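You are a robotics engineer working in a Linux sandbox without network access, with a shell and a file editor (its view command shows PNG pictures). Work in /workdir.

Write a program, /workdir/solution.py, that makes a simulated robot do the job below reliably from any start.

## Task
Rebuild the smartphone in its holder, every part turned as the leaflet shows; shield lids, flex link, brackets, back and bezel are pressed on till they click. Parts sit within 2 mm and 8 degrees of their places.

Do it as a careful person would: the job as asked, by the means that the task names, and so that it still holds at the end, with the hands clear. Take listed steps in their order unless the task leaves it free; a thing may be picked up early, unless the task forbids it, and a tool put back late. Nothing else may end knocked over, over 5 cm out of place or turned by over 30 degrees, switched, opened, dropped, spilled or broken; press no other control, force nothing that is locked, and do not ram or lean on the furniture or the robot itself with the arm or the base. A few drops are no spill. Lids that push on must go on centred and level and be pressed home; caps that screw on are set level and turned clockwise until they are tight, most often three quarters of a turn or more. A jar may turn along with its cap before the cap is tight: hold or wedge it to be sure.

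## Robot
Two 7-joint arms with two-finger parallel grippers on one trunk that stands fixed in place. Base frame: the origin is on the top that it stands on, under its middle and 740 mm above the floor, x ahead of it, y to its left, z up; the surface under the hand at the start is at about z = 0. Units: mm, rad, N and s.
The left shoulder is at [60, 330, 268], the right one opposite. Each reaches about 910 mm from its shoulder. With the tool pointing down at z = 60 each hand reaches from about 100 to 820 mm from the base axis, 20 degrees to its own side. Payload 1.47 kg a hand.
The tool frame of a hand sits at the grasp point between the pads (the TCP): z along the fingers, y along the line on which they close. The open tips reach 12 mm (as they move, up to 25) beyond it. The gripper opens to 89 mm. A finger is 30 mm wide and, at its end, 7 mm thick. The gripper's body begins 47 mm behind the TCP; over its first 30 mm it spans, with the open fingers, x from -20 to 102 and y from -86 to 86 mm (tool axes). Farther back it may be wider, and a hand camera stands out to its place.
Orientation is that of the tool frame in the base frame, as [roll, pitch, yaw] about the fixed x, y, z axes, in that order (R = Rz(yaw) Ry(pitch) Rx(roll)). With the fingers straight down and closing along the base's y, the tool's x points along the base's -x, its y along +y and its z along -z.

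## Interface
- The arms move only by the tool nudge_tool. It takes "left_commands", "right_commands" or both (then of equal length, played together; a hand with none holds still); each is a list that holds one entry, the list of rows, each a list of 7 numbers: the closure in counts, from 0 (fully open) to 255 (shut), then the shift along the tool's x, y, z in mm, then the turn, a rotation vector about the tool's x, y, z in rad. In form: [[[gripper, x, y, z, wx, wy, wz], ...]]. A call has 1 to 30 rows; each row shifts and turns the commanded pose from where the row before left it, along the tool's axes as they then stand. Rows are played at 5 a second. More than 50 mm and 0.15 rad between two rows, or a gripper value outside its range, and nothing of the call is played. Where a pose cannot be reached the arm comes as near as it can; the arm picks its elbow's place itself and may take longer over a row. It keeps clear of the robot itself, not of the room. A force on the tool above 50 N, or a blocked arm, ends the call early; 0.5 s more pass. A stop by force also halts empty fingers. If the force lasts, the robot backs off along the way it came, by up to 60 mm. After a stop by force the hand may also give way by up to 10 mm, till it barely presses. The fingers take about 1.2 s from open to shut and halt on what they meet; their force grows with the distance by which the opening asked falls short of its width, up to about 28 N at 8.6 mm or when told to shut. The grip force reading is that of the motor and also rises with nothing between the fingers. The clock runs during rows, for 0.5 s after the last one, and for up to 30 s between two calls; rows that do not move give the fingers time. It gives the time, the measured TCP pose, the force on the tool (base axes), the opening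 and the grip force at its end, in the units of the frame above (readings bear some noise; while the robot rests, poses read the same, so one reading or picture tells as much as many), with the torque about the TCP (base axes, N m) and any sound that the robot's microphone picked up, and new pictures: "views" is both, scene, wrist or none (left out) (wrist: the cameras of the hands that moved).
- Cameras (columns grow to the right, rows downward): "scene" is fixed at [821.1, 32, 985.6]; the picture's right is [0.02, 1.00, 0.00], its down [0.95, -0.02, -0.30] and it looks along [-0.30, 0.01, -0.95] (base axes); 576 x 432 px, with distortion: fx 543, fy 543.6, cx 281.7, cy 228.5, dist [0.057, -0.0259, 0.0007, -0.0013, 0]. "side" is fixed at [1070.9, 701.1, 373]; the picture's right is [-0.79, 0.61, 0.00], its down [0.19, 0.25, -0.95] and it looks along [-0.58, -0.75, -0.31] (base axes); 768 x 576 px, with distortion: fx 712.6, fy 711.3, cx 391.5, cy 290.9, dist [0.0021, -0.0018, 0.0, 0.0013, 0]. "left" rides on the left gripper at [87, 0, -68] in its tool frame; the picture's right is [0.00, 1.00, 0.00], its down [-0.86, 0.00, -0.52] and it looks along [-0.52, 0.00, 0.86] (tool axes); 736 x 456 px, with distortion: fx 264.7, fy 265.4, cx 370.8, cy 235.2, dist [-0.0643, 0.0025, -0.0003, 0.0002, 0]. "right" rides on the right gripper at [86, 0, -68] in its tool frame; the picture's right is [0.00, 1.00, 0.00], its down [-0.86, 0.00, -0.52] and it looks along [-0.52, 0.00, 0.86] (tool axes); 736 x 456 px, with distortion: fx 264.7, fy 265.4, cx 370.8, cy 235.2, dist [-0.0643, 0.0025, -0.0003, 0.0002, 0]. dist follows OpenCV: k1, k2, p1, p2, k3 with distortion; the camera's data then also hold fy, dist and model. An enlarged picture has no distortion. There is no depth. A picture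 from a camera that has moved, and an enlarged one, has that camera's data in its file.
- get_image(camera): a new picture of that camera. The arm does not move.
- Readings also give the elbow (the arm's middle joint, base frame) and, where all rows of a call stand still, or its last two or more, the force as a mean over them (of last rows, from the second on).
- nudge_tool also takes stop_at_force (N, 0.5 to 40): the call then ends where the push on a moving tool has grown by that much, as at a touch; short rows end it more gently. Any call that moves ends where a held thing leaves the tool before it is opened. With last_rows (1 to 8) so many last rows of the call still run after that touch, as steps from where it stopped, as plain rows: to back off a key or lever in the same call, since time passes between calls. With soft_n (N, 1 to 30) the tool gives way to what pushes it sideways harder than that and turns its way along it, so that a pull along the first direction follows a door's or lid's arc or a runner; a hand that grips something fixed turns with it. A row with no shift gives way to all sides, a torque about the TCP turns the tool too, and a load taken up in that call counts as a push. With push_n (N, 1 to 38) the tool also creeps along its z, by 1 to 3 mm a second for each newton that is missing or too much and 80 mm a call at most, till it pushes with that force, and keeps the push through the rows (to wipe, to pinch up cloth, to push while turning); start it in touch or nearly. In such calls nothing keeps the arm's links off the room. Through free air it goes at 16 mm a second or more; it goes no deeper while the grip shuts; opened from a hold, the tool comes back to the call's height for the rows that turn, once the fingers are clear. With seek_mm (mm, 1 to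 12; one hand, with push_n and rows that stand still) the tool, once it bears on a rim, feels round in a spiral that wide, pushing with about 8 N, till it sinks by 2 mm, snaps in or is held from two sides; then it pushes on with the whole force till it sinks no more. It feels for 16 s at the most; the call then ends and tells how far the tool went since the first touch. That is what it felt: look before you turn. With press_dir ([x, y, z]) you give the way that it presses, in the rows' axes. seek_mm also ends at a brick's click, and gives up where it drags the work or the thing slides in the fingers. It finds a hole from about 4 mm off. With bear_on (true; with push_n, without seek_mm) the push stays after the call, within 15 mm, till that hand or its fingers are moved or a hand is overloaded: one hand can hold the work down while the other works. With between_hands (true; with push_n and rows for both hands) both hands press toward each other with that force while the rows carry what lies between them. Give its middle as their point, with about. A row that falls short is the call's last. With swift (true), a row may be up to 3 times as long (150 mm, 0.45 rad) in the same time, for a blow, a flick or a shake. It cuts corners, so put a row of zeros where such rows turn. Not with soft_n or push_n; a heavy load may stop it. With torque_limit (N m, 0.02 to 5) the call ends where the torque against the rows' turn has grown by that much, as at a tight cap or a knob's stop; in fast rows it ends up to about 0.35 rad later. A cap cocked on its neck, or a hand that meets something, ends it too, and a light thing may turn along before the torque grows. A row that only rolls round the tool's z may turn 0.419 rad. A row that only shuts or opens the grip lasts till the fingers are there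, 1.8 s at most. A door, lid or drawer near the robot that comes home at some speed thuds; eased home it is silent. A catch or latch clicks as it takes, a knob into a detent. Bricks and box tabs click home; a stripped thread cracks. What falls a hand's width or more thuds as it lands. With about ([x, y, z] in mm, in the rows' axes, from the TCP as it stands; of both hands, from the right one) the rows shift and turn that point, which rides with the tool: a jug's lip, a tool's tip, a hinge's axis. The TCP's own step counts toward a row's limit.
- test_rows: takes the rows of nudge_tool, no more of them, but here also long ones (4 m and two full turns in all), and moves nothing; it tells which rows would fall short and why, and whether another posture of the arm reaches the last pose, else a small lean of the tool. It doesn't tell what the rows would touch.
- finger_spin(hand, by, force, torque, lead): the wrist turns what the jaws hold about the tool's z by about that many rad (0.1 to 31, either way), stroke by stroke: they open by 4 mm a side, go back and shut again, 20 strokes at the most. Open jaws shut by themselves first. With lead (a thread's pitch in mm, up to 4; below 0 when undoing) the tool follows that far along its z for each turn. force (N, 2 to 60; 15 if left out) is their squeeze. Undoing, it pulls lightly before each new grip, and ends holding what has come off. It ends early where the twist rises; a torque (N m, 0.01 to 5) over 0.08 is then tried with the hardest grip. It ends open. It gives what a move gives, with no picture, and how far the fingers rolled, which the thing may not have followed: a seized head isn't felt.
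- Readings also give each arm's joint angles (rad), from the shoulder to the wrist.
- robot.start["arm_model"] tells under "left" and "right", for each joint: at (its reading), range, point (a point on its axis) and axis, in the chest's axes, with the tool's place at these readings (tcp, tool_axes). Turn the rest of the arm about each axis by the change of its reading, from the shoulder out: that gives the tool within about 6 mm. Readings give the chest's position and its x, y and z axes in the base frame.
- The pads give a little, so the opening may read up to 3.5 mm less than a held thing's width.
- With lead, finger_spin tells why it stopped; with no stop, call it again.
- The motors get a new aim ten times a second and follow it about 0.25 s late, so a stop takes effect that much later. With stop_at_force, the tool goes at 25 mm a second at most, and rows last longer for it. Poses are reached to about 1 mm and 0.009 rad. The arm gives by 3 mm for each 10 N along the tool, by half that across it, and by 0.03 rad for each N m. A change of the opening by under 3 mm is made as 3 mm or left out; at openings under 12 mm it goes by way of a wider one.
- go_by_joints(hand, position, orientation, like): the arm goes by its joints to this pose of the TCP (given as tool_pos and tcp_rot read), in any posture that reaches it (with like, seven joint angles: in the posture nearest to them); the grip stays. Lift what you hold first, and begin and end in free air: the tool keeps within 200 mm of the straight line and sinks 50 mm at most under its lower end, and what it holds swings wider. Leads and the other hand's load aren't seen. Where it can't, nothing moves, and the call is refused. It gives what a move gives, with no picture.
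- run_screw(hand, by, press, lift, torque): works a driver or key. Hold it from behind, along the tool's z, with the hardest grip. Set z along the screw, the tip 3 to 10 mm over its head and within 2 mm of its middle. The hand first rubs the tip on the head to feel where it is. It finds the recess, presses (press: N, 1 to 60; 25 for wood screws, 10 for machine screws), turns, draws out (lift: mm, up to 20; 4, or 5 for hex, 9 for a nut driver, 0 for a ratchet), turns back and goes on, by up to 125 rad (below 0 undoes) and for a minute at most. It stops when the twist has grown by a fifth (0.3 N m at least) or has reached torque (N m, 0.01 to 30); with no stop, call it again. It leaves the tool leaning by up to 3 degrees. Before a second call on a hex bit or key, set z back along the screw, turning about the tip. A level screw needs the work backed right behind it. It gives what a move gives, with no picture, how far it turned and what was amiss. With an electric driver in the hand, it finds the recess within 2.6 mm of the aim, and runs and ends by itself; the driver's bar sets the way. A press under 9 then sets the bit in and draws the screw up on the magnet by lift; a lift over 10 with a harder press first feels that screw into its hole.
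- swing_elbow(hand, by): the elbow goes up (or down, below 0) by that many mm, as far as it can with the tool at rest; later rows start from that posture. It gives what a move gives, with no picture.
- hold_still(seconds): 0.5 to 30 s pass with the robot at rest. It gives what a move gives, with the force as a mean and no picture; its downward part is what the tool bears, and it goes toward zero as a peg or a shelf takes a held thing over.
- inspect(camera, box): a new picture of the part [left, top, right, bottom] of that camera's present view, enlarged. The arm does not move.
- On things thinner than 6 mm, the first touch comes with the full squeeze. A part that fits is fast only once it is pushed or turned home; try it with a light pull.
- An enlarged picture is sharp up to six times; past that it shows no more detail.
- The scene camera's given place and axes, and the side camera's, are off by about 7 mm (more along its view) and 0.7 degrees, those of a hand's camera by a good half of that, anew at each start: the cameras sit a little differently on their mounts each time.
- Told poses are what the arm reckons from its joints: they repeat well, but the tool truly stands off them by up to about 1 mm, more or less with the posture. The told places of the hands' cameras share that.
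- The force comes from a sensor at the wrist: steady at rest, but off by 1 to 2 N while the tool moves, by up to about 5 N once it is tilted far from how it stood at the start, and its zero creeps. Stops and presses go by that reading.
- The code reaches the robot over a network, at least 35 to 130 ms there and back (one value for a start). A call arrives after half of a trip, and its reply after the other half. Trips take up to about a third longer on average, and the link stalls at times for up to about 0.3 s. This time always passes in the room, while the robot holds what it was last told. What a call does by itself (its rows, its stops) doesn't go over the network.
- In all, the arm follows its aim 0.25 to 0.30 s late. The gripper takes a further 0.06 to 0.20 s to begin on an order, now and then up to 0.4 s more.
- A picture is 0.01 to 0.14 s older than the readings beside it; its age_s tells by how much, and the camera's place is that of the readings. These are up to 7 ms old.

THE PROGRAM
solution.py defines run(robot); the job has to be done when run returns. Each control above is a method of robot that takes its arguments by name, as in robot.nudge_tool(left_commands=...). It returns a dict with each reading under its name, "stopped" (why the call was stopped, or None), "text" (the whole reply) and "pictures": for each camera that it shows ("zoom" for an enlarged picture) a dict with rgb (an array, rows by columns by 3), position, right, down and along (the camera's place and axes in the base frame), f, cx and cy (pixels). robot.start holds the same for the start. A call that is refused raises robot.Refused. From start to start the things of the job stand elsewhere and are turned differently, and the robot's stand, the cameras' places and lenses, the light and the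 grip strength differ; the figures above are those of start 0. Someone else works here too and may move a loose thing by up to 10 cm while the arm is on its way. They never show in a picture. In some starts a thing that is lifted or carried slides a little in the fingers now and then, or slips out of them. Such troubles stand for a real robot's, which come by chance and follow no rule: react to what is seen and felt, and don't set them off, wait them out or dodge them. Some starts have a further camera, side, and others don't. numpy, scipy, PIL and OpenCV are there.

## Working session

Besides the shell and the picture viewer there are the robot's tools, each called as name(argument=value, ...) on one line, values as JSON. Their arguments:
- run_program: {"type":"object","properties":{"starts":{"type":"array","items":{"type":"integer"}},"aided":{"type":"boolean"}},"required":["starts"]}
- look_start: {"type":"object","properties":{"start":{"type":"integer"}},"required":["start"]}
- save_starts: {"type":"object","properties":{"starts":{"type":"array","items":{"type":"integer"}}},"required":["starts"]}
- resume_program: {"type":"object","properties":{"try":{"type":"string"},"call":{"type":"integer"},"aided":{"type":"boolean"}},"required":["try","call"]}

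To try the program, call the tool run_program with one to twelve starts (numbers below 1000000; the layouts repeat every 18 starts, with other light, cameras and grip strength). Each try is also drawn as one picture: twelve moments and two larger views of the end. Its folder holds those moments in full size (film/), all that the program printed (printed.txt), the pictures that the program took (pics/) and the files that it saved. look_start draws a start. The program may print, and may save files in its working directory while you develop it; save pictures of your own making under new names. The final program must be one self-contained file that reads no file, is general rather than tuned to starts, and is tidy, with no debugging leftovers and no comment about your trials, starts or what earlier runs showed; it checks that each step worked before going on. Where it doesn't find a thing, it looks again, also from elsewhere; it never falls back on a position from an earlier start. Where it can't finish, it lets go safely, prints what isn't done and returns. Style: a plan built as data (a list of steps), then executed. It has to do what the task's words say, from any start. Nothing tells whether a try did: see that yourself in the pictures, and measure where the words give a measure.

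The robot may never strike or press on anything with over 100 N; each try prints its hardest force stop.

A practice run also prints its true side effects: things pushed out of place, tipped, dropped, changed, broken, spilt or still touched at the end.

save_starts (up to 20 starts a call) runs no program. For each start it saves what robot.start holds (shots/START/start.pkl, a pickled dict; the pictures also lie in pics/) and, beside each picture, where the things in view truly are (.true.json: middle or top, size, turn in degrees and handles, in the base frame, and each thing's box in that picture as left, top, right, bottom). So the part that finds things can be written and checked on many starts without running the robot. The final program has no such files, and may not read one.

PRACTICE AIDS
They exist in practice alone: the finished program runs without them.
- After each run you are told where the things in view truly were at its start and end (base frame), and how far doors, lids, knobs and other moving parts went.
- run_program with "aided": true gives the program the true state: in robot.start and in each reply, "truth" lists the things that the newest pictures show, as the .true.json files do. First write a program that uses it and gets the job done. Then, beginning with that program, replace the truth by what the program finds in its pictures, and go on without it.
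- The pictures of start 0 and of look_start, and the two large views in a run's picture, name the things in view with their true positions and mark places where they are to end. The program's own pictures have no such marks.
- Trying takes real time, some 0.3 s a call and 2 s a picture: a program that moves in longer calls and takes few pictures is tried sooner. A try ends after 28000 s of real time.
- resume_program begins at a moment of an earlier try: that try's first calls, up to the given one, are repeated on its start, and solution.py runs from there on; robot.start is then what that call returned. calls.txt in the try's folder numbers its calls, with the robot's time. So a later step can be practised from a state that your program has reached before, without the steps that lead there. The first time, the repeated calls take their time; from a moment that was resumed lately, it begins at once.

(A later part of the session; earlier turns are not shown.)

```bash
cd /workdir; cat src/a_geom.py src/b_model.py
```

```text
"""Rebuild the smartphone in its holder, step by step as the leaflet shows."""
import itertools
from dataclasses import dataclass
from functools import cached_property

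import cv2
import numpy as np
from scipy.spatial.transform import Rotation

# ---------------------------------------------------------------- geometry

X, Y, Z = np.eye(3)


def unit(v):
    return v / np.maximum(np.linalg.norm(v, axis=-1, keepdims=True), 1e-12)


def turn(rotvec):
    return cv2.Rodrigues(np.asarray(rotvec, float))[0]


def rotvec_of(R):
    return Rotation.from_matrix(R).as_rotvec()


def wrap(angle, period=2 * np.pi):
    return (angle + period / 2) % period - period / 2


class Pose:
    """A rigid placement: axes R and origin p."""

    def __init__(self, p=(0, 0, 0), R=np.eye(3)):
        self.p, self.R = np.array(p, float), np.array(R, float)

    def __matmul__(self, other):
        return Pose(self.p + self.R @ other.p, self.R @ other.R)

    def __call__(self, points):
        return np.asarray(points, float) @ self.R.T + self.p

    @property
    def inv(self):
        return Pose(-self.R.T @ self.p, self.R.T)

    @property
    def yaw(self):
        return np.arctan2(self.R[1, 0], self.R[0, 0])

    @property
    def tilt(self):
        return np.arccos(np.clip(self.R[2, 2], -1, 1))

    def moved(self, shift, rotvec=(0, 0, 0)):
        """Shifted and turned about its own origin, both in the outer axes."""
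        return Pose(self.p + shift, turn(rotvec) @ self.R)


def flat(x, y, z, yaw=0.0):
    return Pose((x, y, z), turn(yaw * Z))


@dataclass
class Block:
    """An oriented box that hides things or stands in the way."""
    pose: Pose
    half: np.ndarray

    def corners(self):
        return self.pose(np.array(list(itertools.product((-1, 1), repeat=3))) * self.half)

    def crossed(self, points, eye, margin=0.0):
        """Which of the lines from the points to the eye pass through the box."""
        local = self.pose.inv
        a = local(points)
        d = local(eye) - a
        d[np.abs(d) < 1e-9] = 1e-9
        t = np.stack([(s * (self.half + margin) - a) / d for s in (-1, 1)])
        enter, leave = t.min(0).max(1), t.max(0).min(1)
        return (enter < leave) & (leave > 0) & (enter < 1)

    def headroom(self, points, margin):
        """How far the points can sink before one that is within margin of the box's outline meets its top."""
        local = flat(*self.pose.p, self.pose.yaw).inv
        half = np.abs(local.R @ self.pose.R) @ self.half
        q = local(points)
        return np.min(q[np.all(np.abs(q[:, :2]) < half[:2] + margin, axis=1), 2], initial=np.inf) - half[2]


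def headroom(points, blocks, margin):
    middle = points.mean(0)
    radius = np.linalg.norm(points - middle, axis=1).max() + 2 * margin
    return min((b.headroom(points, margin) for b in blocks
                if np.hypot(*(b.pose.p - middle)[:2]) < radius + np.linalg.norm(b.half)), default=np.inf)


def block(pose, lo, hi):
    lo, hi = np.array(lo, float), np.array(hi, float)
    return Block(pose @ Pose((lo + hi) / 2), np.abs(hi - lo) / 2)


class View:
    """An undistorted picture from a hand's camera, with the boxes that stand before it."""

    def __init__(self, picture, tool, camera, zoom, blocks):
        self.tool, self.told_f, self.blocks = tool, picture["f"], blocks
        self.centre = np.array([picture["cx"], picture["cy"]])
        self.rgb = cv2.GaussianBlur(np.asarray(picture["rgb"], np.float32), (0, 0), 0.7)
        self.size = np.array(self.rgb.shape[1::-1])
        self.correct(camera, zoom)

    @cached_property
    def field(self):
        return cv2.GaussianBlur(edge_field(np.sqrt(self.rgb + 10), 0.02), (0, 0), 2)

    def correct(self, camera, zoom):
        self.pose, self.f = self.tool @ camera, self.told_f * zoom

    def project(self, points):
        q = (points - self.pose.p) @ self.pose.R
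        return self.centre + self.f * q[..., :2] / np.maximum(q[..., 2:], 1.0)

    def on_plane(self, pixels, z):
        q = (np.atleast_2d(pixels) - self.centre) / self.f
        d = np.column_stack([q, np.ones(len(q))]) @ self.pose.R.T
        return self.pose.p + d * (z - self.pose.p[2]) / np.minimum(d[:, 2:], -1e-3)

    def pixels_per_mm(self, point):
        return self.f / max((point - self.pose.p) @ self.pose.R[:, 2], 1.0)

    def inside(self, pixels, border=4):
        return np.all((pixels > border) & (pixels < self.size - 1 - border), axis=-1)

    def sees(self, points, blocks=(), margin=0.4):
        seen = self.inside(self.project(points))
        for b in (*self.blocks, *blocks):
            seen &= ~b.crossed(points, self.pose.p, margin)
        return seen

    def hidden(self, pixels):
        """Which pixels show the boxes that stand before the camera."""
        mask = np.zeros(self.size[::-1], np.uint8)
        for b in self.blocks:
            outline = cv2.convexHull(np.clip(self.project(b.corners()), -9999, 9999).astype(np.int32))
            cv2.fillConvexPoly(mask, outline, 1)
        cells = np.clip(pixels, 0, self.size - 1).astype(int)
        return cv2.dilate(mask, np.ones((9, 9)))[cells[..., 1], cells[..., 0]] > 0

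    def sample(self, pixels):
        shape = pixels.shape[:-1]
        grid = pixels.reshape(shape[0], -1, 2).astype(np.float32)
        out = cv2.remap(self.rgb, grid, None, cv2.INTER_LINEAR, borderMode=cv2.BORDER_REPLICATE)
        return out.reshape(*shape, 3)


# ---------------------------------------------------------------- shapes and their edges

@dataclass
class Box:
    """A solid piece of a thing; bevel is the radius of its edges, corner that of its outline."""
    x: float
    y: float
    w: float
    h: float
    z0: float
    z1: float
    colour: str = None
    bevel: float = 0.0
    corner: float = 0.0
    outline: bool = True


@dataclass
class Mark:
    """A flat patch on top of a thing: a rectangle, or a disc of diameter w where h is None."""
    x: float
    y: float
    w: float
    h: float
    z: float
    colour: str = None
    sides: str = "+x-x+y-y"

    def holds(self, points, margin):
        d = np.abs(points[:, :2] - (self.x, self.y))
        if self.h is None:
            return np.hypot(*d.T) < self.w / 2 + margin
        return np.all(d < np.array([self.w, self.h]) / 2 + margin, axis=1)


def spread(length, step):
    count = max(2, int(round(length / step)))
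    return ((np.arange(count) + 0.5) / count - 0.5) * length


class Shape:
    """The edges and colours by which a thing is recognised. Its origin is the middle of its underside."""

    def __init__(self, *pieces, step=None):
        self.boxes = [p for p in pieces if isinstance(p, Box)]
        self.marks = [p for p in pieces if isinstance(p, Mark)]
        lo = np.min([(b.x - b.w / 2, b.y - b.h / 2, b.z0) for b in self.boxes], axis=0)
        hi = np.max([(b.x + b.w / 2, b.y + b.h / 2, b.z1) for b in self.boxes], axis=0)
        self.size, self.middle = hi - lo, (hi + lo) / 2
        self.radius = np.hypot(*self.size[:2]) / 2
        step = step or float(np.clip(self.radius / 14, 0.7, 2.0))
        rows = []
        for index, piece in enumerate(pieces):
            edges = self._box_edges if isinstance(piece, Box) else self._mark_edges
            rows += [np.hstack([*row, index]) for row in edges(piece, step)]
        rows = np.array(rows)
        self.point, self.along, self.face_a, self.face_b = (rows[:, i:i + 3] for i in (0, 3, 6, 9))
        self.bevel, self.is_mark, self.piece = rows[:, 12], rows[:, 13] > 0, rows[:, 14].astype(int)
        self.pieces = pieces
        self.opaque = [(pieces.index(box), own) for box, own in zip(self.boxes, self.blocks(Pose()))
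                       if len(self.boxes) > 1 and (box.outline or box.colour)]
        rows = np.array([np.hstack([*row, index]) for index, piece in enumerate(pieces) if piece.colour
                         for row in self._surface(piece, 1.5 * step)]).reshape(-1, 7)
        for index, mark in enumerate(pieces):
            if isinstance(mark, Mark):
                rows = rows[~(mark.holds(rows, 0.4) & (rows[:, 5] > 0) & (rows[:, 6] < index))]
        self.dot, self.facing, self.owner = rows[:, :3], rows[:, 3:6], rows[:, 6].astype(int)

    @staticmethod
    def _surface(piece, step):
        if isinstance(piece, Mark):
            dots = np.array([(piece.x + x, piece.y + y, piece.z) for x in spread(piece.w - 0.8, step)
                             for y in spread((piece.h or piece.w) - 0.8, step)])
            return [(dot, Z) for dot in dots[piece.holds(dots, -0.4)]]
        middle = np.array([piece.x, piece.y, (piece.z0 + piece.z1) / 2])
        size = np.array([piece.w, piece.h, piece.z1 - piece.z0])
        return [(middle + sign * size * out / 2 + a * np.roll(out, 1) + b * np.roll(out, 2), sign * out)
                for out in np.eye(3) for sign in (-1, 1)
                for a in spread(0.85 * size @ np.roll(out, 1), step) for b in spread(0.85 * size @ np.roll(out, 2), step)]

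    @staticmethod
    def _box_edges(box, step):
        if not box.outline:
            return
        middle = np.array([box.x, box.y, (box.z0 + box.z1) / 2])
        half = np.array([box.w, box.h, box.z1 - box.z0]) / 2
        corner = max(box.corner, box.bevel)
        for k, (i, j) in enumerate(((1, 2), (0, 2), (0, 1))):
            radius, end = (corner, box.bevel) if k == 2 else (box.bevel, corner)
            length = 2 * (half[k] - end) - 0.6
            if length < 1.0:
                continue
            for si, sj in itertools.product((-1, 1), repeat=2):
                a, b, along = si * np.eye(3)[i], sj * np.eye(3)[j], np.eye(3)[k]
                base = middle + a * (half[i] - radius) + b * (half[j] - radius)
                for t in spread(length, step):
                    yield base + t * along, along, a, b, radius, 0

    @staticmethod
    def _mark_edges(mark, step):
        middle = np.array([mark.x, mark.y, mark.z])
        if mark.h is None:
            for angle in spread(2 * np.pi, min(2 * step / mark.w, 1.0)):
                out = np.array([np.cos(angle), np.sin(angle), 0])
                yield middle + out * mark.w / 2, np.cross(Z, out), Z, out, 0, 1
            return
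        for name, out, depth, length in (("+x", X, mark.w, mark.h), ("-x", -X, mark.w, mark.h),
                                         ("+y", Y, mark.h, mark.w), ("-y", -Y, mark.h, mark.w)):
            if name in mark.sides:
                for t in spread(length - min(1.0, length / 3), step):
                    yield middle + out * depth / 2 + t * np.cross(Z, out), np.cross(Z, out), Z, out, 0, 1

    def blocks(self, pose):
        return [block(pose, (b.x - b.w / 2, b.y - b.h / 2, b.z0), (b.x + b.w / 2, b.y + b.h / 2, b.z1))
                for b in self.boxes]

    def contour(self, eye):
        """Index, place and outward direction of the edge points that show from an eye in the shape's axes."""
        sight = unit(eye - self.point)
        a, b = np.sum(sight * self.face_a, 1), np.sum(sight * self.face_b, 1)
        shown = np.where(self.is_mark, a > 0.2, a * b < 0)
        out = unit(np.cross(self.along, sight))
        out *= np.sign(np.sum(out * (self.face_b + self.face_a * ~self.is_mark[:, None]), 1))[:, None]
        points = self.point + out * self.bevel[:, None]
        index = np.flatnonzero(shown & self._clear(points + 0.3 * (sight + out), self.piece, eye))
        return index, points[index], out[index]

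    def _clear(self, points, owners, eye):
        clear = np.ones(len(points), bool)
        for index, own in self.opaque:
            clear &= ~own.crossed(points, eye, -0.1) | (owners == index)
        return clear

    def colours(self, view, pose, blocks=()):
        """For each coloured piece that shows: the name of its colour, and the colours that the view has there."""
        eye = pose.inv(view.pose.p)
        shown = (np.sum(unit(eye - self.dot) * self.facing, 1) > 0.3) & self._clear(self.dot, self.owner, eye)
        shown &= view.sees(pose(self.dot), blocks)
        return [(self.pieces[index].colour, view.sample(view.project(pose(self.dot[shown & (self.owner == index)]))))
                for index in np.unique(self.owner[shown])]


@dataclass
class Edges:
    """Edge points of a shape and where a view shows them."""
    view: View
    trust: np.ndarray
    points: np.ndarray
    normals: np.ndarray
    found: np.ndarray
    weight: np.ndarray

    def misses(self, pose):
        return np.sum((self.view.project(pose(self.points)) - self.found) * self.normals, 1)


def find_edges(view, shape, pose, reach, blocks=()):
    """Look across every visible edge of the shape, up to reach pixels away, for the step in colour."""
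    index, points, out = shape.contour(pose.inv(view.pose.p))
    seen = view.sees(pose(points), blocks)
    index, points, out = index[seen], points[seen], out[seen]
    pixels = view.project(pose(points))
    if not len(index):
        return Edges(view, np.zeros(0), points, pixels, pixels, np.zeros(0))
    along = unit(view.project(pose(points + 0.1 * shape.along[index])) - pixels)
    normals = along[:, ::-1] * (1, -1)
    normals *= np.sign(np.sum((view.project(pose(points + out)) - pixels) * normals, 1))[:, None]
    t = np.arange(-np.ceil(reach) - 1.5, np.ceil(reach) + 1.6, 0.5)
    line = pixels[:, None] + normals[:, None] * t[:, None]
    profile = sum(view.sample(line + k * along[:, None]) for k in (-2, -1, 0, 1, 2)) / 5
    slope = np.linalg.norm(profile[:, 3:] - profile[:, :-3], axis=2)
    t = (t[3:] + t[:-3]) / 2
    left, peak, right = slope[:, :-2], slope[:, 1:-1], slope[:, 2:]
    merit = np.where((peak >= left) & (peak >= right), np.sqrt(peak) * np.exp(-0.5 * (t[1:-1] / reach) ** 2), 0)
    row, k = np.arange(len(index)), merit.argmax(1)
    left, peak, right = left[row, k], peak[row, k], right[row, k]
    shift = t[1:-1][k] + 0.5 * np.clip(0.5 * (left - right) / np.minimum(left - 2 * peak + right, -1e-6), -1, 1)
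    weight = np.clip((peak - 3) / 9, 0, 1) * (merit[row, k] > 0)
    trust = np.where(shape.is_mark[index], 1, 0.4)
    return Edges(view, trust, points, normals, pixels + normals * shift[:, None], weight)


def solve(misses, x, weight, prior, scale, rounds=2):
    """Robust least squares: misses(x) in pixels, with prior(x) in standard deviations."""
    for _ in range(rounds):
        def both(y):
            return np.concatenate([misses(y), prior(y)])
        r = both(x)
        J = np.column_stack([(both(x + 1e-5 * e) - r) / 1e-5 for e in np.eye(len(x))])
        step, w = np.zeros(len(x)), np.ones(len(r))
        for _ in range(5):
            w[:len(weight)] = weight / (1 + ((r + J @ step)[:len(weight)] / scale) ** 2) / scale ** 2 / 4
            step = -np.linalg.solve(J.T @ (J * w[:, None]) + 1e-9 * np.eye(len(x)), J.T @ (w * r))
        x = x + step
    return x


def fit(views, shape, pose, slack=(3, 3, 3, 0.1, 0.1, 0.2), reaches=(6, 3, 2, 1.5), blocks=(), riders=()):
    """The pose at which the shape's edges match the views, and the share of them that do.

    slack tells how far (mm, rad, outer axes) the answer may stray from the given pose;
    riders are further shapes, each with its place on the first.
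    """
    members = [(shape, Pose()), *riders]
    middle = Pose(shape.middle)

    def placed(x):
        return (pose @ middle).moved(x[:3], x[3:]) @ middle.inv

    def misses(x):
        whole = placed(x)
        return np.concatenate([e.misses(whole @ place) for e, place in edges])

    x = np.zeros(6)
    for reach in reaches:
        solids = [member.blocks(placed(x) @ place) for member, place in members]
        edges = [(find_edges(view, member, placed(x) @ place, reach,
                             [*blocks, *(b for other in solids if other is not own for b in other)]), place)
                 for view in views for (member, place), own in zip(members, solids)]
        weight = np.concatenate([e.weight * e.trust for e, _ in edges])
        if len(weight) < 8:
            return pose, 0.0
        x = solve(misses, x, weight, lambda y: y / slack, reach / 3, rounds=1)
    hits = [e.weight * (np.abs(e.misses(placed(x) @ place)) < 0.8 + 0.12 * e.view.pixels_per_mm(pose.p))
            for e, place in edges]
    return placed(x), float(np.concatenate(hits).mean())


NEUTRAL = np.array([-0.06, 0.02])
HUES = {"black": (0, 0), "silver": (0, 0), "white": (0, 0), "gold": (0.17, -0.72), "copper": (0.43, -0.62),
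        "red": (0.9, 0), "purple": (0.2, 0.42), "blue": (-0.28, 0.4), "teal": (-0.8, 0), "green": (-0.4, -0.16)}


def likeness(name, rgb):
    """How well (0 to 1) colours suit their name; glare may wash a colour out."""
    hue, light = np.array(HUES[name]), rgb.max(1)
    tint = np.log((rgb[:, ::2] + 8) / (rgb[:, 1:2] + 8)) - NEUTRAL
    strength = np.clip(tint @ hue / (hue @ hue + 1e-9), np.interp(light, (190, 245), (0.5, 0)), 1.8)
    suits = np.exp(-0.5 * np.sum((tint - strength[:, None] * hue) ** 2, 1) / (0.16 + 0.1 * strength * np.linalg.norm(hue)) ** 2)
    if name == "black":
        return suits * np.interp(light, (120, 190), (1, 0))
    return suits * (1 if hue.any() else np.interp(light, (50, 100), (0, 1)))


def colour_score(views, shape, pose, blocks=()):
    """How well the views show the shape's colours in their places; small pieces count for more than their size."""
    pieces = [likeness(*piece) for view in views for piece in shape.colours(view, pose, blocks)]
    weights = np.sqrt([len(piece) for piece in pieces])
    return float(weights @ [piece.mean() for piece in pieces] / weights.sum()) if pieces else 0.0
```

```bash
cd /workdir; cat src/c_parts.py src/d_0kin.py
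```

```text
# ---------------------------------------------------------------- the phone, as the leaflet shows it
# Places are in the frame's axes: x to the right, y to the top end, z up from the frame's face.

POCKET_DEPTH, PLAY, BOARD_TOP, GUIDE_HEIGHT = 2.2, 0.25, 3.2, 2.1
FRAME_HEIGHT, STAND_HEIGHT = 26.0, 9.0
SIGNS = (-1, 1)


@dataclass(eq=False)
class Part:
    """A part and how it goes in."""
    name: str
    shape: Shape
    seat: tuple
    turns: int = 2                  # ways round that look alike
    clicks: bool = False
    depth: float = 3.2              # how far the finger tips reach down its sides
    rim: float = POCKET_DEPTH       # height of the walls that guide it
    sides: tuple = (0, 1, 2, 3)     # quarter turns of the hand in which it may be taken
    spots: tuple = ((0, 0),)        # where it is pressed
    body: Box = None                # what the fingers take
    top: float = None               # height at which it is pressed
    foot: tuple = None              # what goes between the walls

    def __post_init__(self):
        self.body = self.body or self.shape.boxes[0]
        self.foot = self.foot or (self.body.w, self.body.h)
        self.top = self.top or self.shape.size[2]

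    def seats(self):
        return [flat(*self.seat, 2 * np.pi * k / self.turns) for k in range(self.turns)]

    def corners(self):
        return np.array([(i * self.foot[0] / 2, j * self.foot[1] / 2, 0) for i in SIGNS for j in SIGNS])

    def misfit(self, pose, goal):
        """The largest sideways error of a corner of its foot."""
        return np.abs(goal.inv(pose(self.corners())) - self.corners())[:, :2].max()


def guide(x, y, w, h, z, height=GUIDE_HEIGHT, colour=None):
    return Box(x, y, w, h, z, z + height, colour, outline=False)


def corner_guides(x, y, w, h, z, height=GUIDE_HEIGHT, colour=None):
    return [piece for i in SIGNS for j in SIGNS for piece in (
        guide(x + i * (w / 2 + 1), y + j * (h / 2 - 0.6), 1.4, 4.4, z, height, colour),
        guide(x + i * (w / 2 - 0.6), y + j * (h / 2 + 1), 4.4, 1.4, z, height, colour))]


def socket(y):
    return [Mark(0, y, 10.05, 2.6, BOARD_TOP + 0.1, "gold"),
            *(guide(i * 6.5, y, 1.4, 7, BOARD_TOP, colour="black") for i in SIGNS)]


def module(name, x, y, w, h, height, colour, *marks):
    shape = Shape(Box(0, 0, w, h, 0, height, colour, bevel=0.85), *marks)
    return Part(name, shape, (x, y, -POCKET_DEPTH), turns=4 if w == h else 2)


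def board(name, x, y, w, h, rim, colour, *pieces):
    shape = Shape(Box(0, 0, w + 2 * rim, h + 2 * rim, POCKET_DEPTH, BOARD_TOP, colour, bevel=0.3, corner=1.3),
                  Box(0, 0, w, h, 0, POCKET_DEPTH, outline=False), *pieces)
    return Part(name, shape, (x, y, -POCKET_DEPTH), turns=1, depth=2.4, sides=(1, 3), foot=(w, h))


def lid(name, x, w, h, colour):
    shape = Shape(Box(0, 0, w, h, 0, 3, colour, bevel=0.6),
                  *(Mark(i * (w / 2 - 3), j * (h / 2 - 3), 1.2, None, 3.05) for i in SIGNS for j in SIGNS))
    return Part(name, shape, (x, 39, BOARD_TOP - POCKET_DEPTH), clicks=True, depth=2.8)


def bracket(name, y, h, colour):
    shape = Shape(Box(0, 0, 59.4, h, 4.4, 5.4, colour, bevel=0.2),
                  *(Box(i * 28.7, 0, 2, h, 0, 4.4, colour, bevel=0.2) for i in SIGNS))
    return Part(name, shape, (0, y, 0), clicks=True, depth=3.4, sides=(1, 3), body=Box(0, 0, 59.4, h, 0, 5.4))


EARPIECE = module("earpiece", 20.5, 59, 12, 9, 5, "white", Mark(0, 0, 8.05, 5.05, 5.1, "black"))
FRONT_CAMERA = module("front camera", 8, 59, 8, 10, 6, "black", Mark(0, 0, 5.05, 6.05, 6.1, "copper"))
WIDE_CAMERA = module("wide camera", -4.5, 59, 12, 12, 5.5, "gold", Box(0, 0, 7, 7, 5.5, 6.8, outline=False),
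                     Mark(0, 0, 9, None, 6.3, "black"), Mark(0, 0, 4.2, None, 6.8, "blue"))
MAIN_CAMERA = module("main camera", -20, 59, 14, 14, 5.5, "silver", Box(0, 0, 9, 9, 5.5, 6.8, outline=False),
                     Mark(0, 0, 11, None, 6.3, "black"), Mark(0, 0, 5.2, None, 6.8, "blue"))
CHARGING_BOARD = board("charging board", 0, -57, 20, 14, 1, "blue", *socket(4),
                       Box(0, -5.5, 8.9, 6.9, BOARD_TOP, 6, "silver", bevel=0.9))
JACK = module("headphone jack", 19, -57, 9, 16, 6, "blue", Mark(0, 0, 3.05, 12.05, 6.1, "gold"))
RINGER = module("ringer", -20, -57, 13, 16, 6, "black", Mark(0, 0, 9.05, 11.05, 6.1, "silver"))
VIBRATOR = module("vibration unit", 23, -35, 10, 13, 5, "silver", Mark(0, 0, 10, 3.05, 5.1, "red", "+y-y"))
ANTENNA = module("antenna", 23, -14.5, 8, 20, 5, "purple", Mark(0, 0, 2.05, 16.05, 5.1, "gold"))
FINGERPRINT = module("fingerprint sensor", 23, 6, 11, 11, 5, "gold", Mark(0, 0, 8, None, 5.1, "black"))
MAIN_BOARD = board("main board", 0, 34, 50, 26, 2, "green", *socket(-10.5),
                   Mark(-13, 5, 14.05, 9.05, BOARD_TOP + 0.1, "black"),
                   Mark(14, 5, 9.05, 7.05, BOARD_TOP + 0.1, "black"),
                   *corner_guides(-13, 5, 20, 13, BOARD_TOP, colour="gold"),
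                   *corner_guides(14, 5, 15, 11, BOARD_TOP, colour="gold"))
BATTERY = Part("battery", Shape(Box(0, 0, 42, 60, 0, 5, "black", bevel=0.8), Mark(0, 26.5, 42, 7, 5.1, "gold", "-y")),
               (-6, -15, -POCKET_DEPTH), turns=1)
FLEX = Part("flex link", Shape(*(Box(0, i * 38.25, 11, 7, 0, 3, "black", bevel=0.4) for i in SIGNS),
                               *(Mark(0, i * 38.25, 9.05, 5.05, 3.1, "silver") for i in SIGNS),
                               Box(0, 0, 9, 69.5, 2.5, 2.9, outline=False), Mark(0, 0, 9, 69.5, 2.9, "copper", "+x-x")),
            (0, -14.75, BOARD_TOP - POCKET_DEPTH), clicks=True, depth=2.7, sides=(1, 3),
            spots=((0, 38.25), (0, -38.25)), foot=(11, 83.5))
SMALL_LID = lid("small shield lid", 14, 15, 11, "copper")
LARGE_LID = lid("large shield lid", -13, 20, 13, "silver")
BLACK_BRACKET = bracket("black bracket", -53, 14, "black")
SILVER_BRACKET = bracket("silver bracket", 23.5, 8.6, "silver")
BACK = Part("back", Shape(Box(0, 0, 64, 140, 0, 6.7, "teal", bevel=0.5, corner=2.5),
                          Mark(-20, 59, 11, None, 6.75, "black"), Mark(-4.5, 59, 8.9, None, 6.75, "black"),
                          Mark(23, 6, 9, None, 6.75), *corner_guides(-12.25, 59, 33, 17, 6.7, 1.4)),
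            (0, 0, 0), turns=1, clicks=True, depth=5, top=6.7)
BEZEL = Part("bezel", Shape(Box(0, 0, 33, 17, 0, 2.6, "black", bevel=0.5, corner=3),
                            *(Mark(i * 7.75, 0, d, None, z, colour) for i in SIGNS
                              for d, z, colour in ((11.1, 2.6, "silver"), (7.8, 3.0, "black")))),
             (-12.25, 59, 6.7), clicks=True, depth=2.6, rim=1.4)

LEAFLET = [
    (EARPIECE, FRONT_CAMERA, WIDE_CAMERA, MAIN_CAMERA),
    (CHARGING_BOARD, JACK, RINGER),
    (ANTENNA, VIBRATOR, FINGERPRINT),
    (MAIN_BOARD,),
    (BATTERY,),
    (SMALL_LID, LARGE_LID, FLEX),
    (BLACK_BRACKET, SILVER_BRACKET),
    (BACK,),
    (BEZEL,),
]
PARTS = [part for panel in LEAFLET for part in panel]

FRAME = Shape(
    Box(0, 0, 64, 140, -6, 0, outline=False),
    Box(0, 0, 110, 190, -26, -14, corner=6),
    *(Box(0, i * 76, 39, 12, -14, -1, outline=False) for i in SIGNS),
    Box(0, -91, 16, 18, -14, 2, outline=False),
    *(guide(i * 30, y, 1.4, 4, 0) for i in SIGNS for y in (48, -43)),
    *(guide(i * 12, j * 68, 3.2, 1.4, 0) for i in SIGNS for j in SIGNS),
    *(Mark(*p.seat[:2], p.foot[0] + 2 * PLAY, p.foot[1] + 2 * PLAY, 0) for p in PARTS if not p.clicks),
    step=1.5)


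SHEET = Shape(Box(0, 0, 420, 297, 0, 0.1, outline=False), Mark(0, 0, 420, 297, 0), step=8)
SHEET_LEAN = Pose(10 * Z, turn(np.pi / 2 * Z) @ turn(1.035 * X)) @ Pose((0, 148.5, 0))


# ---------------------------------------------------------------- an arm's joints

class Chain:
    """The kinematics of one arm, from the robot's own description of it."""

    def __init__(self, start, side):
        model, chest = start["arm_model"][side], Pose(start["chest position"], np.transpose(start["chest axes"]))
        self.points, self.axes = chest(model["point"]), unit(np.array(model["axis"]) @ chest.R.T)
        self.at, self.limits = np.array(model["at"]), np.array(model["range"])
        self.tool = chest @ Pose(model["tcp"], Rotation.from_matrix(np.transpose(model["tool_axes"])).as_matrix())
        self.shoulder = self.points[1]

    def shifts(self, joints):
        """How each link has moved from where the description has it."""
        turns = [turn(axis * angle) for axis, angle in zip(self.axes, joints - self.at)]
        return [*itertools.accumulate((Pose(p - R @ p, R) for p, R in zip(self.points, turns)), Pose.__matmul__)]

    def solve(self, tool, swivel):
        """The joint angles for a tool pose with the third joint at swivel, or None; at 0 the elbow is up."""
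        dx, dy, _ = tool.p - self.shoulder
        bearing, sense = np.arctan2(dy, dx), np.sign(self.axes[0][2])
        joints = np.array([sense * bearing - 0.7 * swivel, 0.4, swivel, 1.8, 0, 0.9,
                           -sense * wrap(heading(tool) - bearing - np.pi)])
        for _ in range(20):
            shifts = self.shifts(joints)
            now = shifts[-1] @ self.tool
            error = np.r_[tool.p - now.p, 300 * rotvec_of(tool.R @ now.R.T)]
            if np.abs(error).max() < 0.5:
                joints = wrap(joints)
                return joints if np.all(np.abs(joints - self.limits.mean(1)) < np.ptp(self.limits, axis=1) / 2 - 0.15) else None
            axes = np.array([s.R @ axis for s, axis in zip(shifts, self.axes)])
            levers = now.p - [s(point) for s, point in zip(shifts, self.points)]
            J = np.hstack([np.cross(axes, levers), 300 * axes]).T * (np.arange(7) != 2)
            step = np.linalg.solve(J.T @ J + 30 * np.eye(7), J.T @ error)
            joints = joints + step / max(1, np.abs(step).max() / 0.5)
        return None
```

```bash
cd /workdir; cat src/d_arm.py src/e_sight.py
```

```text
# ---------------------------------------------------------------- an arm and its hand

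DOWN = np.diag([-1.0, 1.0, -1.0])
FULL_WIDTH, WRIST_LENGTH, REACH = 88.8, 247.0, 705.0
ANGLE_STEP = np.radians(0.5)


def tip_length(width):
    """How far the finger tips reach beyond the TCP; the fingers swing on 55 mm links."""
    return np.sqrt(55 ** 2 - (width / 2 - 8.94) ** 2) - 30.04


def upright(x, y, z, yaw, pitch=0.0):
    """A tool pose with the fingers down; at yaw 0 the camera is on the robot's side, and pitch lowers it."""
    return Pose((x, y, z), turn(yaw * Z) @ DOWN @ turn(-pitch * Y))


def heading(tool):
    return np.arctan2(-tool.R[0, 1], tool.R[1, 1])


def finger_blocks(tool, width, spread_by=0.0):
    """The fingers as boxes; spread_by adds the room that they need to open that much farther."""
    tip, wide = tip_length(width), spread_by / 2
    return [block(tool, (-x, s * (width / 2 + y0), tip - z0), (x, s * (width / 2 + y1 + wide), tip - z1))
            for s in SIGNS for x, y0, y1, z0, z1 in ((15, 0, 7, 0, 45), (8, 7, 13, 7.5, 45), (12, 0, 28, 40, 70))]


def finger_soles(width, spread_by=0.0):
    """Points on the lower faces of the fingers, in the tool's axes: the plates, their pads and their ribs."""
    faces = [(15, 2.2, 7, 0), (13, 0, 2.2, 1.3), (8, 7, 13, 7.5), (15, 2.2, 7, 8), (15, 2.2, 7, 16)]
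    return np.array([(x, s * (width / 2 + y), tip_length(width) - up)
                     for s in SIGNS for half, near, far, up in faces for x in np.linspace(-half, half, 21)
                     for y in np.linspace(near, far + spread_by / 2, 6 if up < 8 else 2)])


def nearest_on(line, pose):
    """The pose on a chain of rows that is nearest to the given one."""
    between = [a.moved(t * (b.p - a.p), t * rotvec_of(b.R @ a.R.T))
               for a, b in zip(line, line[1:]) for t in np.linspace(0, 1, 41)]
    return min(between, key=lambda q: np.linalg.norm(q.p - pose.p) + 30 * np.linalg.norm(q.R - pose.R))


class Arm:
    """One arm: keeps the commanded pose, turns goals into rows, and takes pictures with the hand's camera."""

    def __init__(self, robot, side):
        self.robot, self.side, self.reply = robot, side, robot.start
        self.shoulder = np.add(robot.start["arm_model"][side]["point"][0], robot.start["chest position"])
        self.aim, self.closure = self.pose, 0
        self.lens = robot.start["pictures"][side]
        axes = Rotation.from_matrix(np.column_stack([self.lens[k] for k in ("right", "down", "along")]))
        self.camera = self.pose.inv @ Pose(self.lens["position"], axes.as_matrix())
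        self.zoom, self.tip_error = 1.0, 0.0
        self.heard = False

    def read(self, name):
        return np.array(self.reply[f"{self.side}_{name}"], float)

    @property
    def pose(self):
        return Pose(self.read("tool_pos"), Rotation.from_euler("xyz", self.read("tcp_rot")).as_matrix())

    @property
    def width(self):
        return float(self.read("width"))

    @property
    def tip_height(self):
        return self.pose((0, 0, tip_length(self.width) + self.tip_error))[2]

    def wrist(self, tool):
        """The last joint's angle that a tool pose needs with the elbow up."""
        dx, dy, _ = tool.p - self.shoulder
        return wrap(heading(tool) - np.arctan2(dy, dx) - np.pi)

    def stretch(self, tool):
        """By how many mm a tool pose lies beyond the arm's reach."""
        return np.linalg.norm(tool((0, 0, -WRIST_LENGTH)) - self.shoulder) - REACH

    def viewpoint(self, target, yaw, distance, slant, pitch=0.0):
        """A tool pose within reach whose camera sees the target, slant rad ahead of straight down."""
        tool = upright(0, 0, 0, yaw, pitch)
        sight = turn(yaw * Z) @ (np.sin(slant), 0, -np.cos(slant))
        tool = tool.moved(target - distance * sight - (tool @ self.camera).p)
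        while self.stretch(tool) > -15:
            tool = tool.moved(5 * unit((self.shoulder - tool.p) * (1, 1, 0)))
        return tool

    def play(self, poses, still=1, **options):
        """Go through the poses, one row each; tells whether all of them were played."""
        poses = [*poses] or [self.aim]
        poses += poses[-1:] * still
        for i in range(0, len(poses), 30):
            rows, line = [], [self.aim, *poses[i:i + 30]]
            for pose in poses[i:i + 30]:
                step, self.aim = self.aim.inv @ pose, pose
                rows.append([self.closure, *map(float, step.p), *map(float, rotvec_of(step.R))])
            self.reply = self.robot.nudge_tool(**{f"{self.side}_commands": [rows]}, **options)
            self.heard |= "snap" in self.reply["text"]
            odd(self.reply)  # DEV
            if self.reply["stopped"]:
                self.aim = nearest_on(line, self.pose)
                return False
        return True

    def path(self, start, goal, stride=45.0):
        """Rows from start to goal; the tool turns the way round that the wrist allows."""
        spin = wrap(heading(goal) - heading(start))
        spin += 2 * np.pi * np.round((self.wrist(goal) - self.wrist(start) - spin) / (2 * np.pi))
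        lean = rotvec_of((turn(spin * Z) @ start.R).T @ goal.R)
        count = int(np.ceil(max(np.linalg.norm(goal.p - start.p) / stride,
                                (abs(spin) + np.linalg.norm(lean)) / 0.14, 1e-3)))
        return [Pose(start.p + t * (goal.p - start.p), turn(t * spin * Z) @ start.R @ turn(t * lean))
                for t in np.arange(1, count + 1) / count]

    def go(self, *goals, stride=45.0, still=1, **options):
        poses = []
        for start, goal in zip((self.aim, *goals), goals):
            poses += self.path(start, goal, stride)
        return self.play(poses, still, **options)

    def rise(self, by):
        return self.go(self.aim.moved(by * Z), still=2)

    def feel(self, by, force=2.5, stride=2.0):
        """Go down till something is met, and stay in touch with it; tells whether anything was."""
        if self.go(self.aim.moved(-by * Z), stride=stride, still=0, stop_at_force=force):
            return False
        self.rise(-1)
        return True

    def raise_elbow(self):
        self.reply = self.robot.swing_elbow(hand=self.side, by=200)
        self.aim = self.pose

    def set_opening(self, width):
        """Takes effect with the next rows."""
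        self.closure = int(np.clip(round(255 * (1 - width / FULL_WIDTH)), 0, 255))

    def look(self, points, margin=10.0):
        """An enlarged picture of the room around the points."""
        eye = self.pose @ self.camera
        q = eye.inv(np.atleast_2d(points))
        pixels = (self.lens["cx"], self.lens["cy"]) + self.lens["f"] * q[:, :2] / np.maximum(q[:, 2:], 10)
        size = np.array(self.lens["rgb"].shape[1::-1])
        need = np.ptp(pixels, axis=0) + 2 * margin * self.lens["f"] / max(q[:, 2].min(), 10)
        half = size / 2 * np.clip(np.max(need / size), 1 / 6, 1)
        middle = np.clip((pixels.min(0) + pixels.max(0)) / 2, half, size - half)
        box = [int(round(v)) for v in (*(middle - half), *(middle + half))]
        picture = self.robot.inspect(camera=self.side, box=box)["pictures"]["zoom"]
        return View(picture, self.pose, self.camera, self.zoom, finger_blocks(self.pose, self.width))


# ---------------------------------------------------------------- finding things in pictures

def edge_field(image, floor):
    """The direction of the edges at each pixel, as the doubled angle's cosine and sine; faint ones count for less."""
    gx, gy = (cv2.Sobel(image, cv2.CV_32F, *d, scale=1 / 8) for d in ((1, 0), (0, 1)))
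    tensor = cv2.GaussianBlur(np.dstack([np.sum(gy * gy - gx * gx, 2), -np.sum(2 * gx * gy, 2)]), (0, 0), 0.6)
    return tensor / (np.linalg.norm(tensor, axis=2, keepdims=True) + floor)


def doubled(direction):
    angle = 2 * np.arctan2(direction[..., 1], direction[..., 0])
    return np.stack([np.cos(angle), np.sin(angle)], -1)


class Plan:
    """A piece of a view, redrawn as seen from above on the level of its middle."""

    def __init__(self, view, middle, half, pitch):
        self.view, self.middle, self.pitch = view, np.array(middle, float), pitch
        self.count = (np.broadcast_to(half, 2) / pitch).astype(int)
        x, y = np.meshgrid(*((np.arange(-2 * n, 2 * n + 2) - 0.5) * pitch / 2 for n in self.count))
        pixels = view.project(self.middle + np.dstack([x, y, 0 * x]))
        image = cv2.resize(np.sqrt(view.sample(pixels) + 10), None, fx=0.5, fy=0.5, interpolation=cv2.INTER_AREA)
        self.image = cv2.GaussianBlur(image, (0, 0), 0.6)
        self.seen = view.inside(pixels[::2, ::2]) & ~view.hidden(pixels[::2, ::2])
        self.field = edge_field(self.image, 0.06) * self.seen[..., None]

    def place(self, cell):
        return self.middle + np.array([*(cell - self.count) * self.pitch, 0])

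    def match(self, shape, pose):
        """How well the edges of the shape, turned and raised as in pose, suit each place of the plan."""
        pose = pose.moved((self.middle - pose(shape.middle)) * (1, 1, 0))
        eye = self.view.pose.p
        index, points, _ = shape.contour(pose.inv(eye))
        ends = [pose(points + t * shape.along[index]) for t in (0, 0.1)]
        a, b = (eye + (e - eye) * (self.middle[2] - eye[2]) / (e[:, 2:] - eye[2]) for e in ends)
        cells = np.round((a - self.middle)[:, :2] / self.pitch).astype(int)
        half = np.abs(cells).max(0)
        kernel = np.zeros((2 * half[1] + 1, 2 * half[0] + 1, 2), np.float32)
        np.add.at(kernel, tuple((cells + half).T[::-1]), doubled(b - a) / len(a))
        padded = cv2.copyMakeBorder(self.field, half[1], half[1], half[0], half[0], cv2.BORDER_CONSTANT)
        return cv2.matchTemplate(padded, kernel, cv2.TM_CCORR), pose

    def search(self, shape, poses, keep=2):
        """The best matches among the poses, each shifted anywhere in the plan, as (score, pose)."""
        found = []
        for pose in poses:
            scores, pose = self.match(shape, pose)
            for _ in range(keep):
                _, score, _, cell = cv2.minMaxLoc(scores)
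                found.append((score, pose.moved(self.place(cell) - self.middle)))
                cv2.circle(scores, cell, 5, -1, -1)
        return sorted(found, key=lambda item: -item[0])

    def shows(self, colour):
        return np.sum(likeness(colour, self.image[self.seen] ** 2 - 10) > 0.5) > 10

    def spots(self):
        """Places where edges of several directions lie close together, as round a small thing."""
        field = edge_field(self.image, 0.4) * self.seen[..., None]
        mass = cv2.GaussianBlur(np.linalg.norm(field, axis=2), (0, 0), 6.5)
        mass -= np.linalg.norm(cv2.GaussianBlur(field, (0, 0), 6.5), axis=2)
        return [self.place(cell[::-1]) for cell in np.argwhere((mass > 0.1) & (mass == cv2.dilate(mass, np.ones((9, 9)))))]


@dataclass(eq=False)
class Sighting:
    """Where a part seems to lie, and how well (0 to 1) the pictures bear that out."""
    part: Part
    pose: Pose
    score: float

    @property
    def middle(self):
        return self.pose(self.part.shape.middle)


def postures(part, step, leans):
    """The turns in which a part may lie, tipped by each of the leans."""
    axes = {1: (X, Y, -X, -Y), 2: (X, Y), 4: (X,)}[part.turns]
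    for lean in leans:
        level = lean in (0, np.pi)
        for axis in axes[:1] if level else axes:
            for yaw in spread(2 * np.pi / (part.turns if level else 1), step):
                yield turn(yaw * Z) @ turn(lean * axis)


def levelled(part, pose):
    """The nearest pose in which the part lies flat on one of its faces."""
    up = pose.R[:, np.argmax(np.abs(pose.R[2]))]
    middle = Pose(part.shape.middle)
    return (pose @ middle).moved(0, np.arccos(min(abs(up[2]), 1)) * unit(np.cross(up, Z * up[2]))) @ middle.inv


def best_depth(views, shape, pose, blocks):
    """Slide a pose along the first view's line of sight to where the other views see it too."""
    sight = views[0].pose.p - pose(shape.middle)
    poses = [pose.moved(sight * rise / sight[2]) for rise in np.arange(-14, 14.1, 0.7)]

    def support(view, q):
        index, points, _ = shape.contour(pose.inv(view.pose.p))
        a, b = (view.project(q(points + t * shape.along[index])) for t in (0, 0.1))
        field = cv2.remap(view.field, a[None].astype(np.float32), None, cv2.INTER_LINEAR)[0]
        return np.mean(np.sum(field * doubled(b - a), 1))

    return max(poses, key=lambda q: sum(support(view, q) for view in views[1:]))


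def recognise(views, part, middle, half, leans=(0,), blocks=(), tries=2):
    """The best sightings of a part whose middle lies within half of the given one."""
    shape = part.shape
    pitch = float(np.clip(shape.radius / 28, 0.4, 2))
    plan = Plan(views[0], middle + shape.size[2] / 2 * Z, np.add(half, shape.radius), pitch)
    if not all(plan.shows(piece.colour) for piece in shape.pieces[:1 if leans[1:] else 3] if piece.colour):
        return []
    turns = postures(part, min(2.6 * pitch / shape.radius, 0.2), leans)
    matches = plan.search(shape, [Pose(middle - R @ shape.middle, R) for R in turns])
    matches = [(score * colour_score(views[:1], shape, pose), pose) for score, pose in matches[:15 * tries]]
    starts, found = [], []
    for score, pose in sorted(matches, key=lambda item: -item[0]):
        if score > 0.15 and len(starts) < tries and all(
                np.linalg.norm(pose.p - q.p) + shape.radius * np.linalg.norm(pose.R - q.R) > 8 * pitch for q in starts):
            starts.append(pose)
    for pose in starts:
        rise, lean = 3 if views[1:] else 0.3, 0.2 if leans[1:] else 0.005
        pose = best_depth(views, shape, pose, blocks) if views[1:] else pose
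        pose, score = fit(views, shape, pose, (3, 3, rise, lean, lean, 0.2), blocks=blocks)
        found.append(Sighting(part, pose, score * colour_score(views, shape, pose, blocks) ** 0.7))
    return sorted(found, key=lambda sighting: -sighting.score)


def find_frame_near(view, guess):
    """The frame's pose as one view has it, whose camera may be a centimetre off its told place."""
    found = [Plan(view, guess.p + dz * Z, 110, 1.0).search(FRAME, [guess.moved(dz * Z)], 1)[0]
             for dz in range(-12, 13, 3)]
    tries = sorted(found, key=lambda item: -item[0])[:3]
    return max((fit([view], FRAME, pose, (5, 5, 5, 0.02, 0.02, 0.05), (8, 5, 3, 2, 1.5)) for _, pose in tries),
               key=lambda item: item[1])


def calibrate(arm, frame):
    """Find where the hand's camera truly sits by looking at the frame from all round; gives the frame's pose."""
    outward = np.arctan2(*(frame.p - arm.shoulder)[1::-1])
    stations = [(-2.4, 0.3, 0.55, 170), (-1.9, 0, 0.7, 135), (-1.3, -0.35, -0.1, 150), (-0.6, 0, 0.25, 230),
                (0.1, 0, 0.7, 130), (0.7, 0.3, 0.55, 190), (1.3, -0.35, -0.1, 150), (2.2, 0, 0.7, 135)]
    edges = []
    for wrist, pitch, slant, distance in stations[::1 if arm.wrist(arm.aim) < 0 else -1]:
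        arm.go(arm.viewpoint(frame.p, outward + np.pi + wrist, distance, slant, pitch), still=2)
        view = arm.look(FRAME.blocks(frame)[0].corners())
        seen, score = find_frame_near(view, frame)
        if score > 0.7:
            edges.append(find_edges(view, FRAME, seen, 1.5))
    if len(edges) < 5:
        return None

    def misses(x):
        for e in edges:
            e.view.correct(arm.camera @ Pose(x[6:9], turn(x[9:12])), 1 + x[12])
        return np.concatenate([e.misses(frame.moved(x[:3] + own, x[3:6]))
                               for e, own in zip(edges, x[13:].reshape(-1, 3))])

    x = np.zeros(13 + 3 * len(edges))
    for scale in (5, 2, 0.5, 0.3):
        x = solve(misses, x, np.concatenate([e.weight for e in edges]),
                  lambda y: np.r_[y[6:9] / 10, y[12] / 0.003, y[13:] / 0.1], scale)
    arm.camera, arm.zoom = arm.camera @ Pose(x[6:9], turn(x[9:12])), 1 + x[12]
    return frame.moved(x[:3], x[3:6])
```

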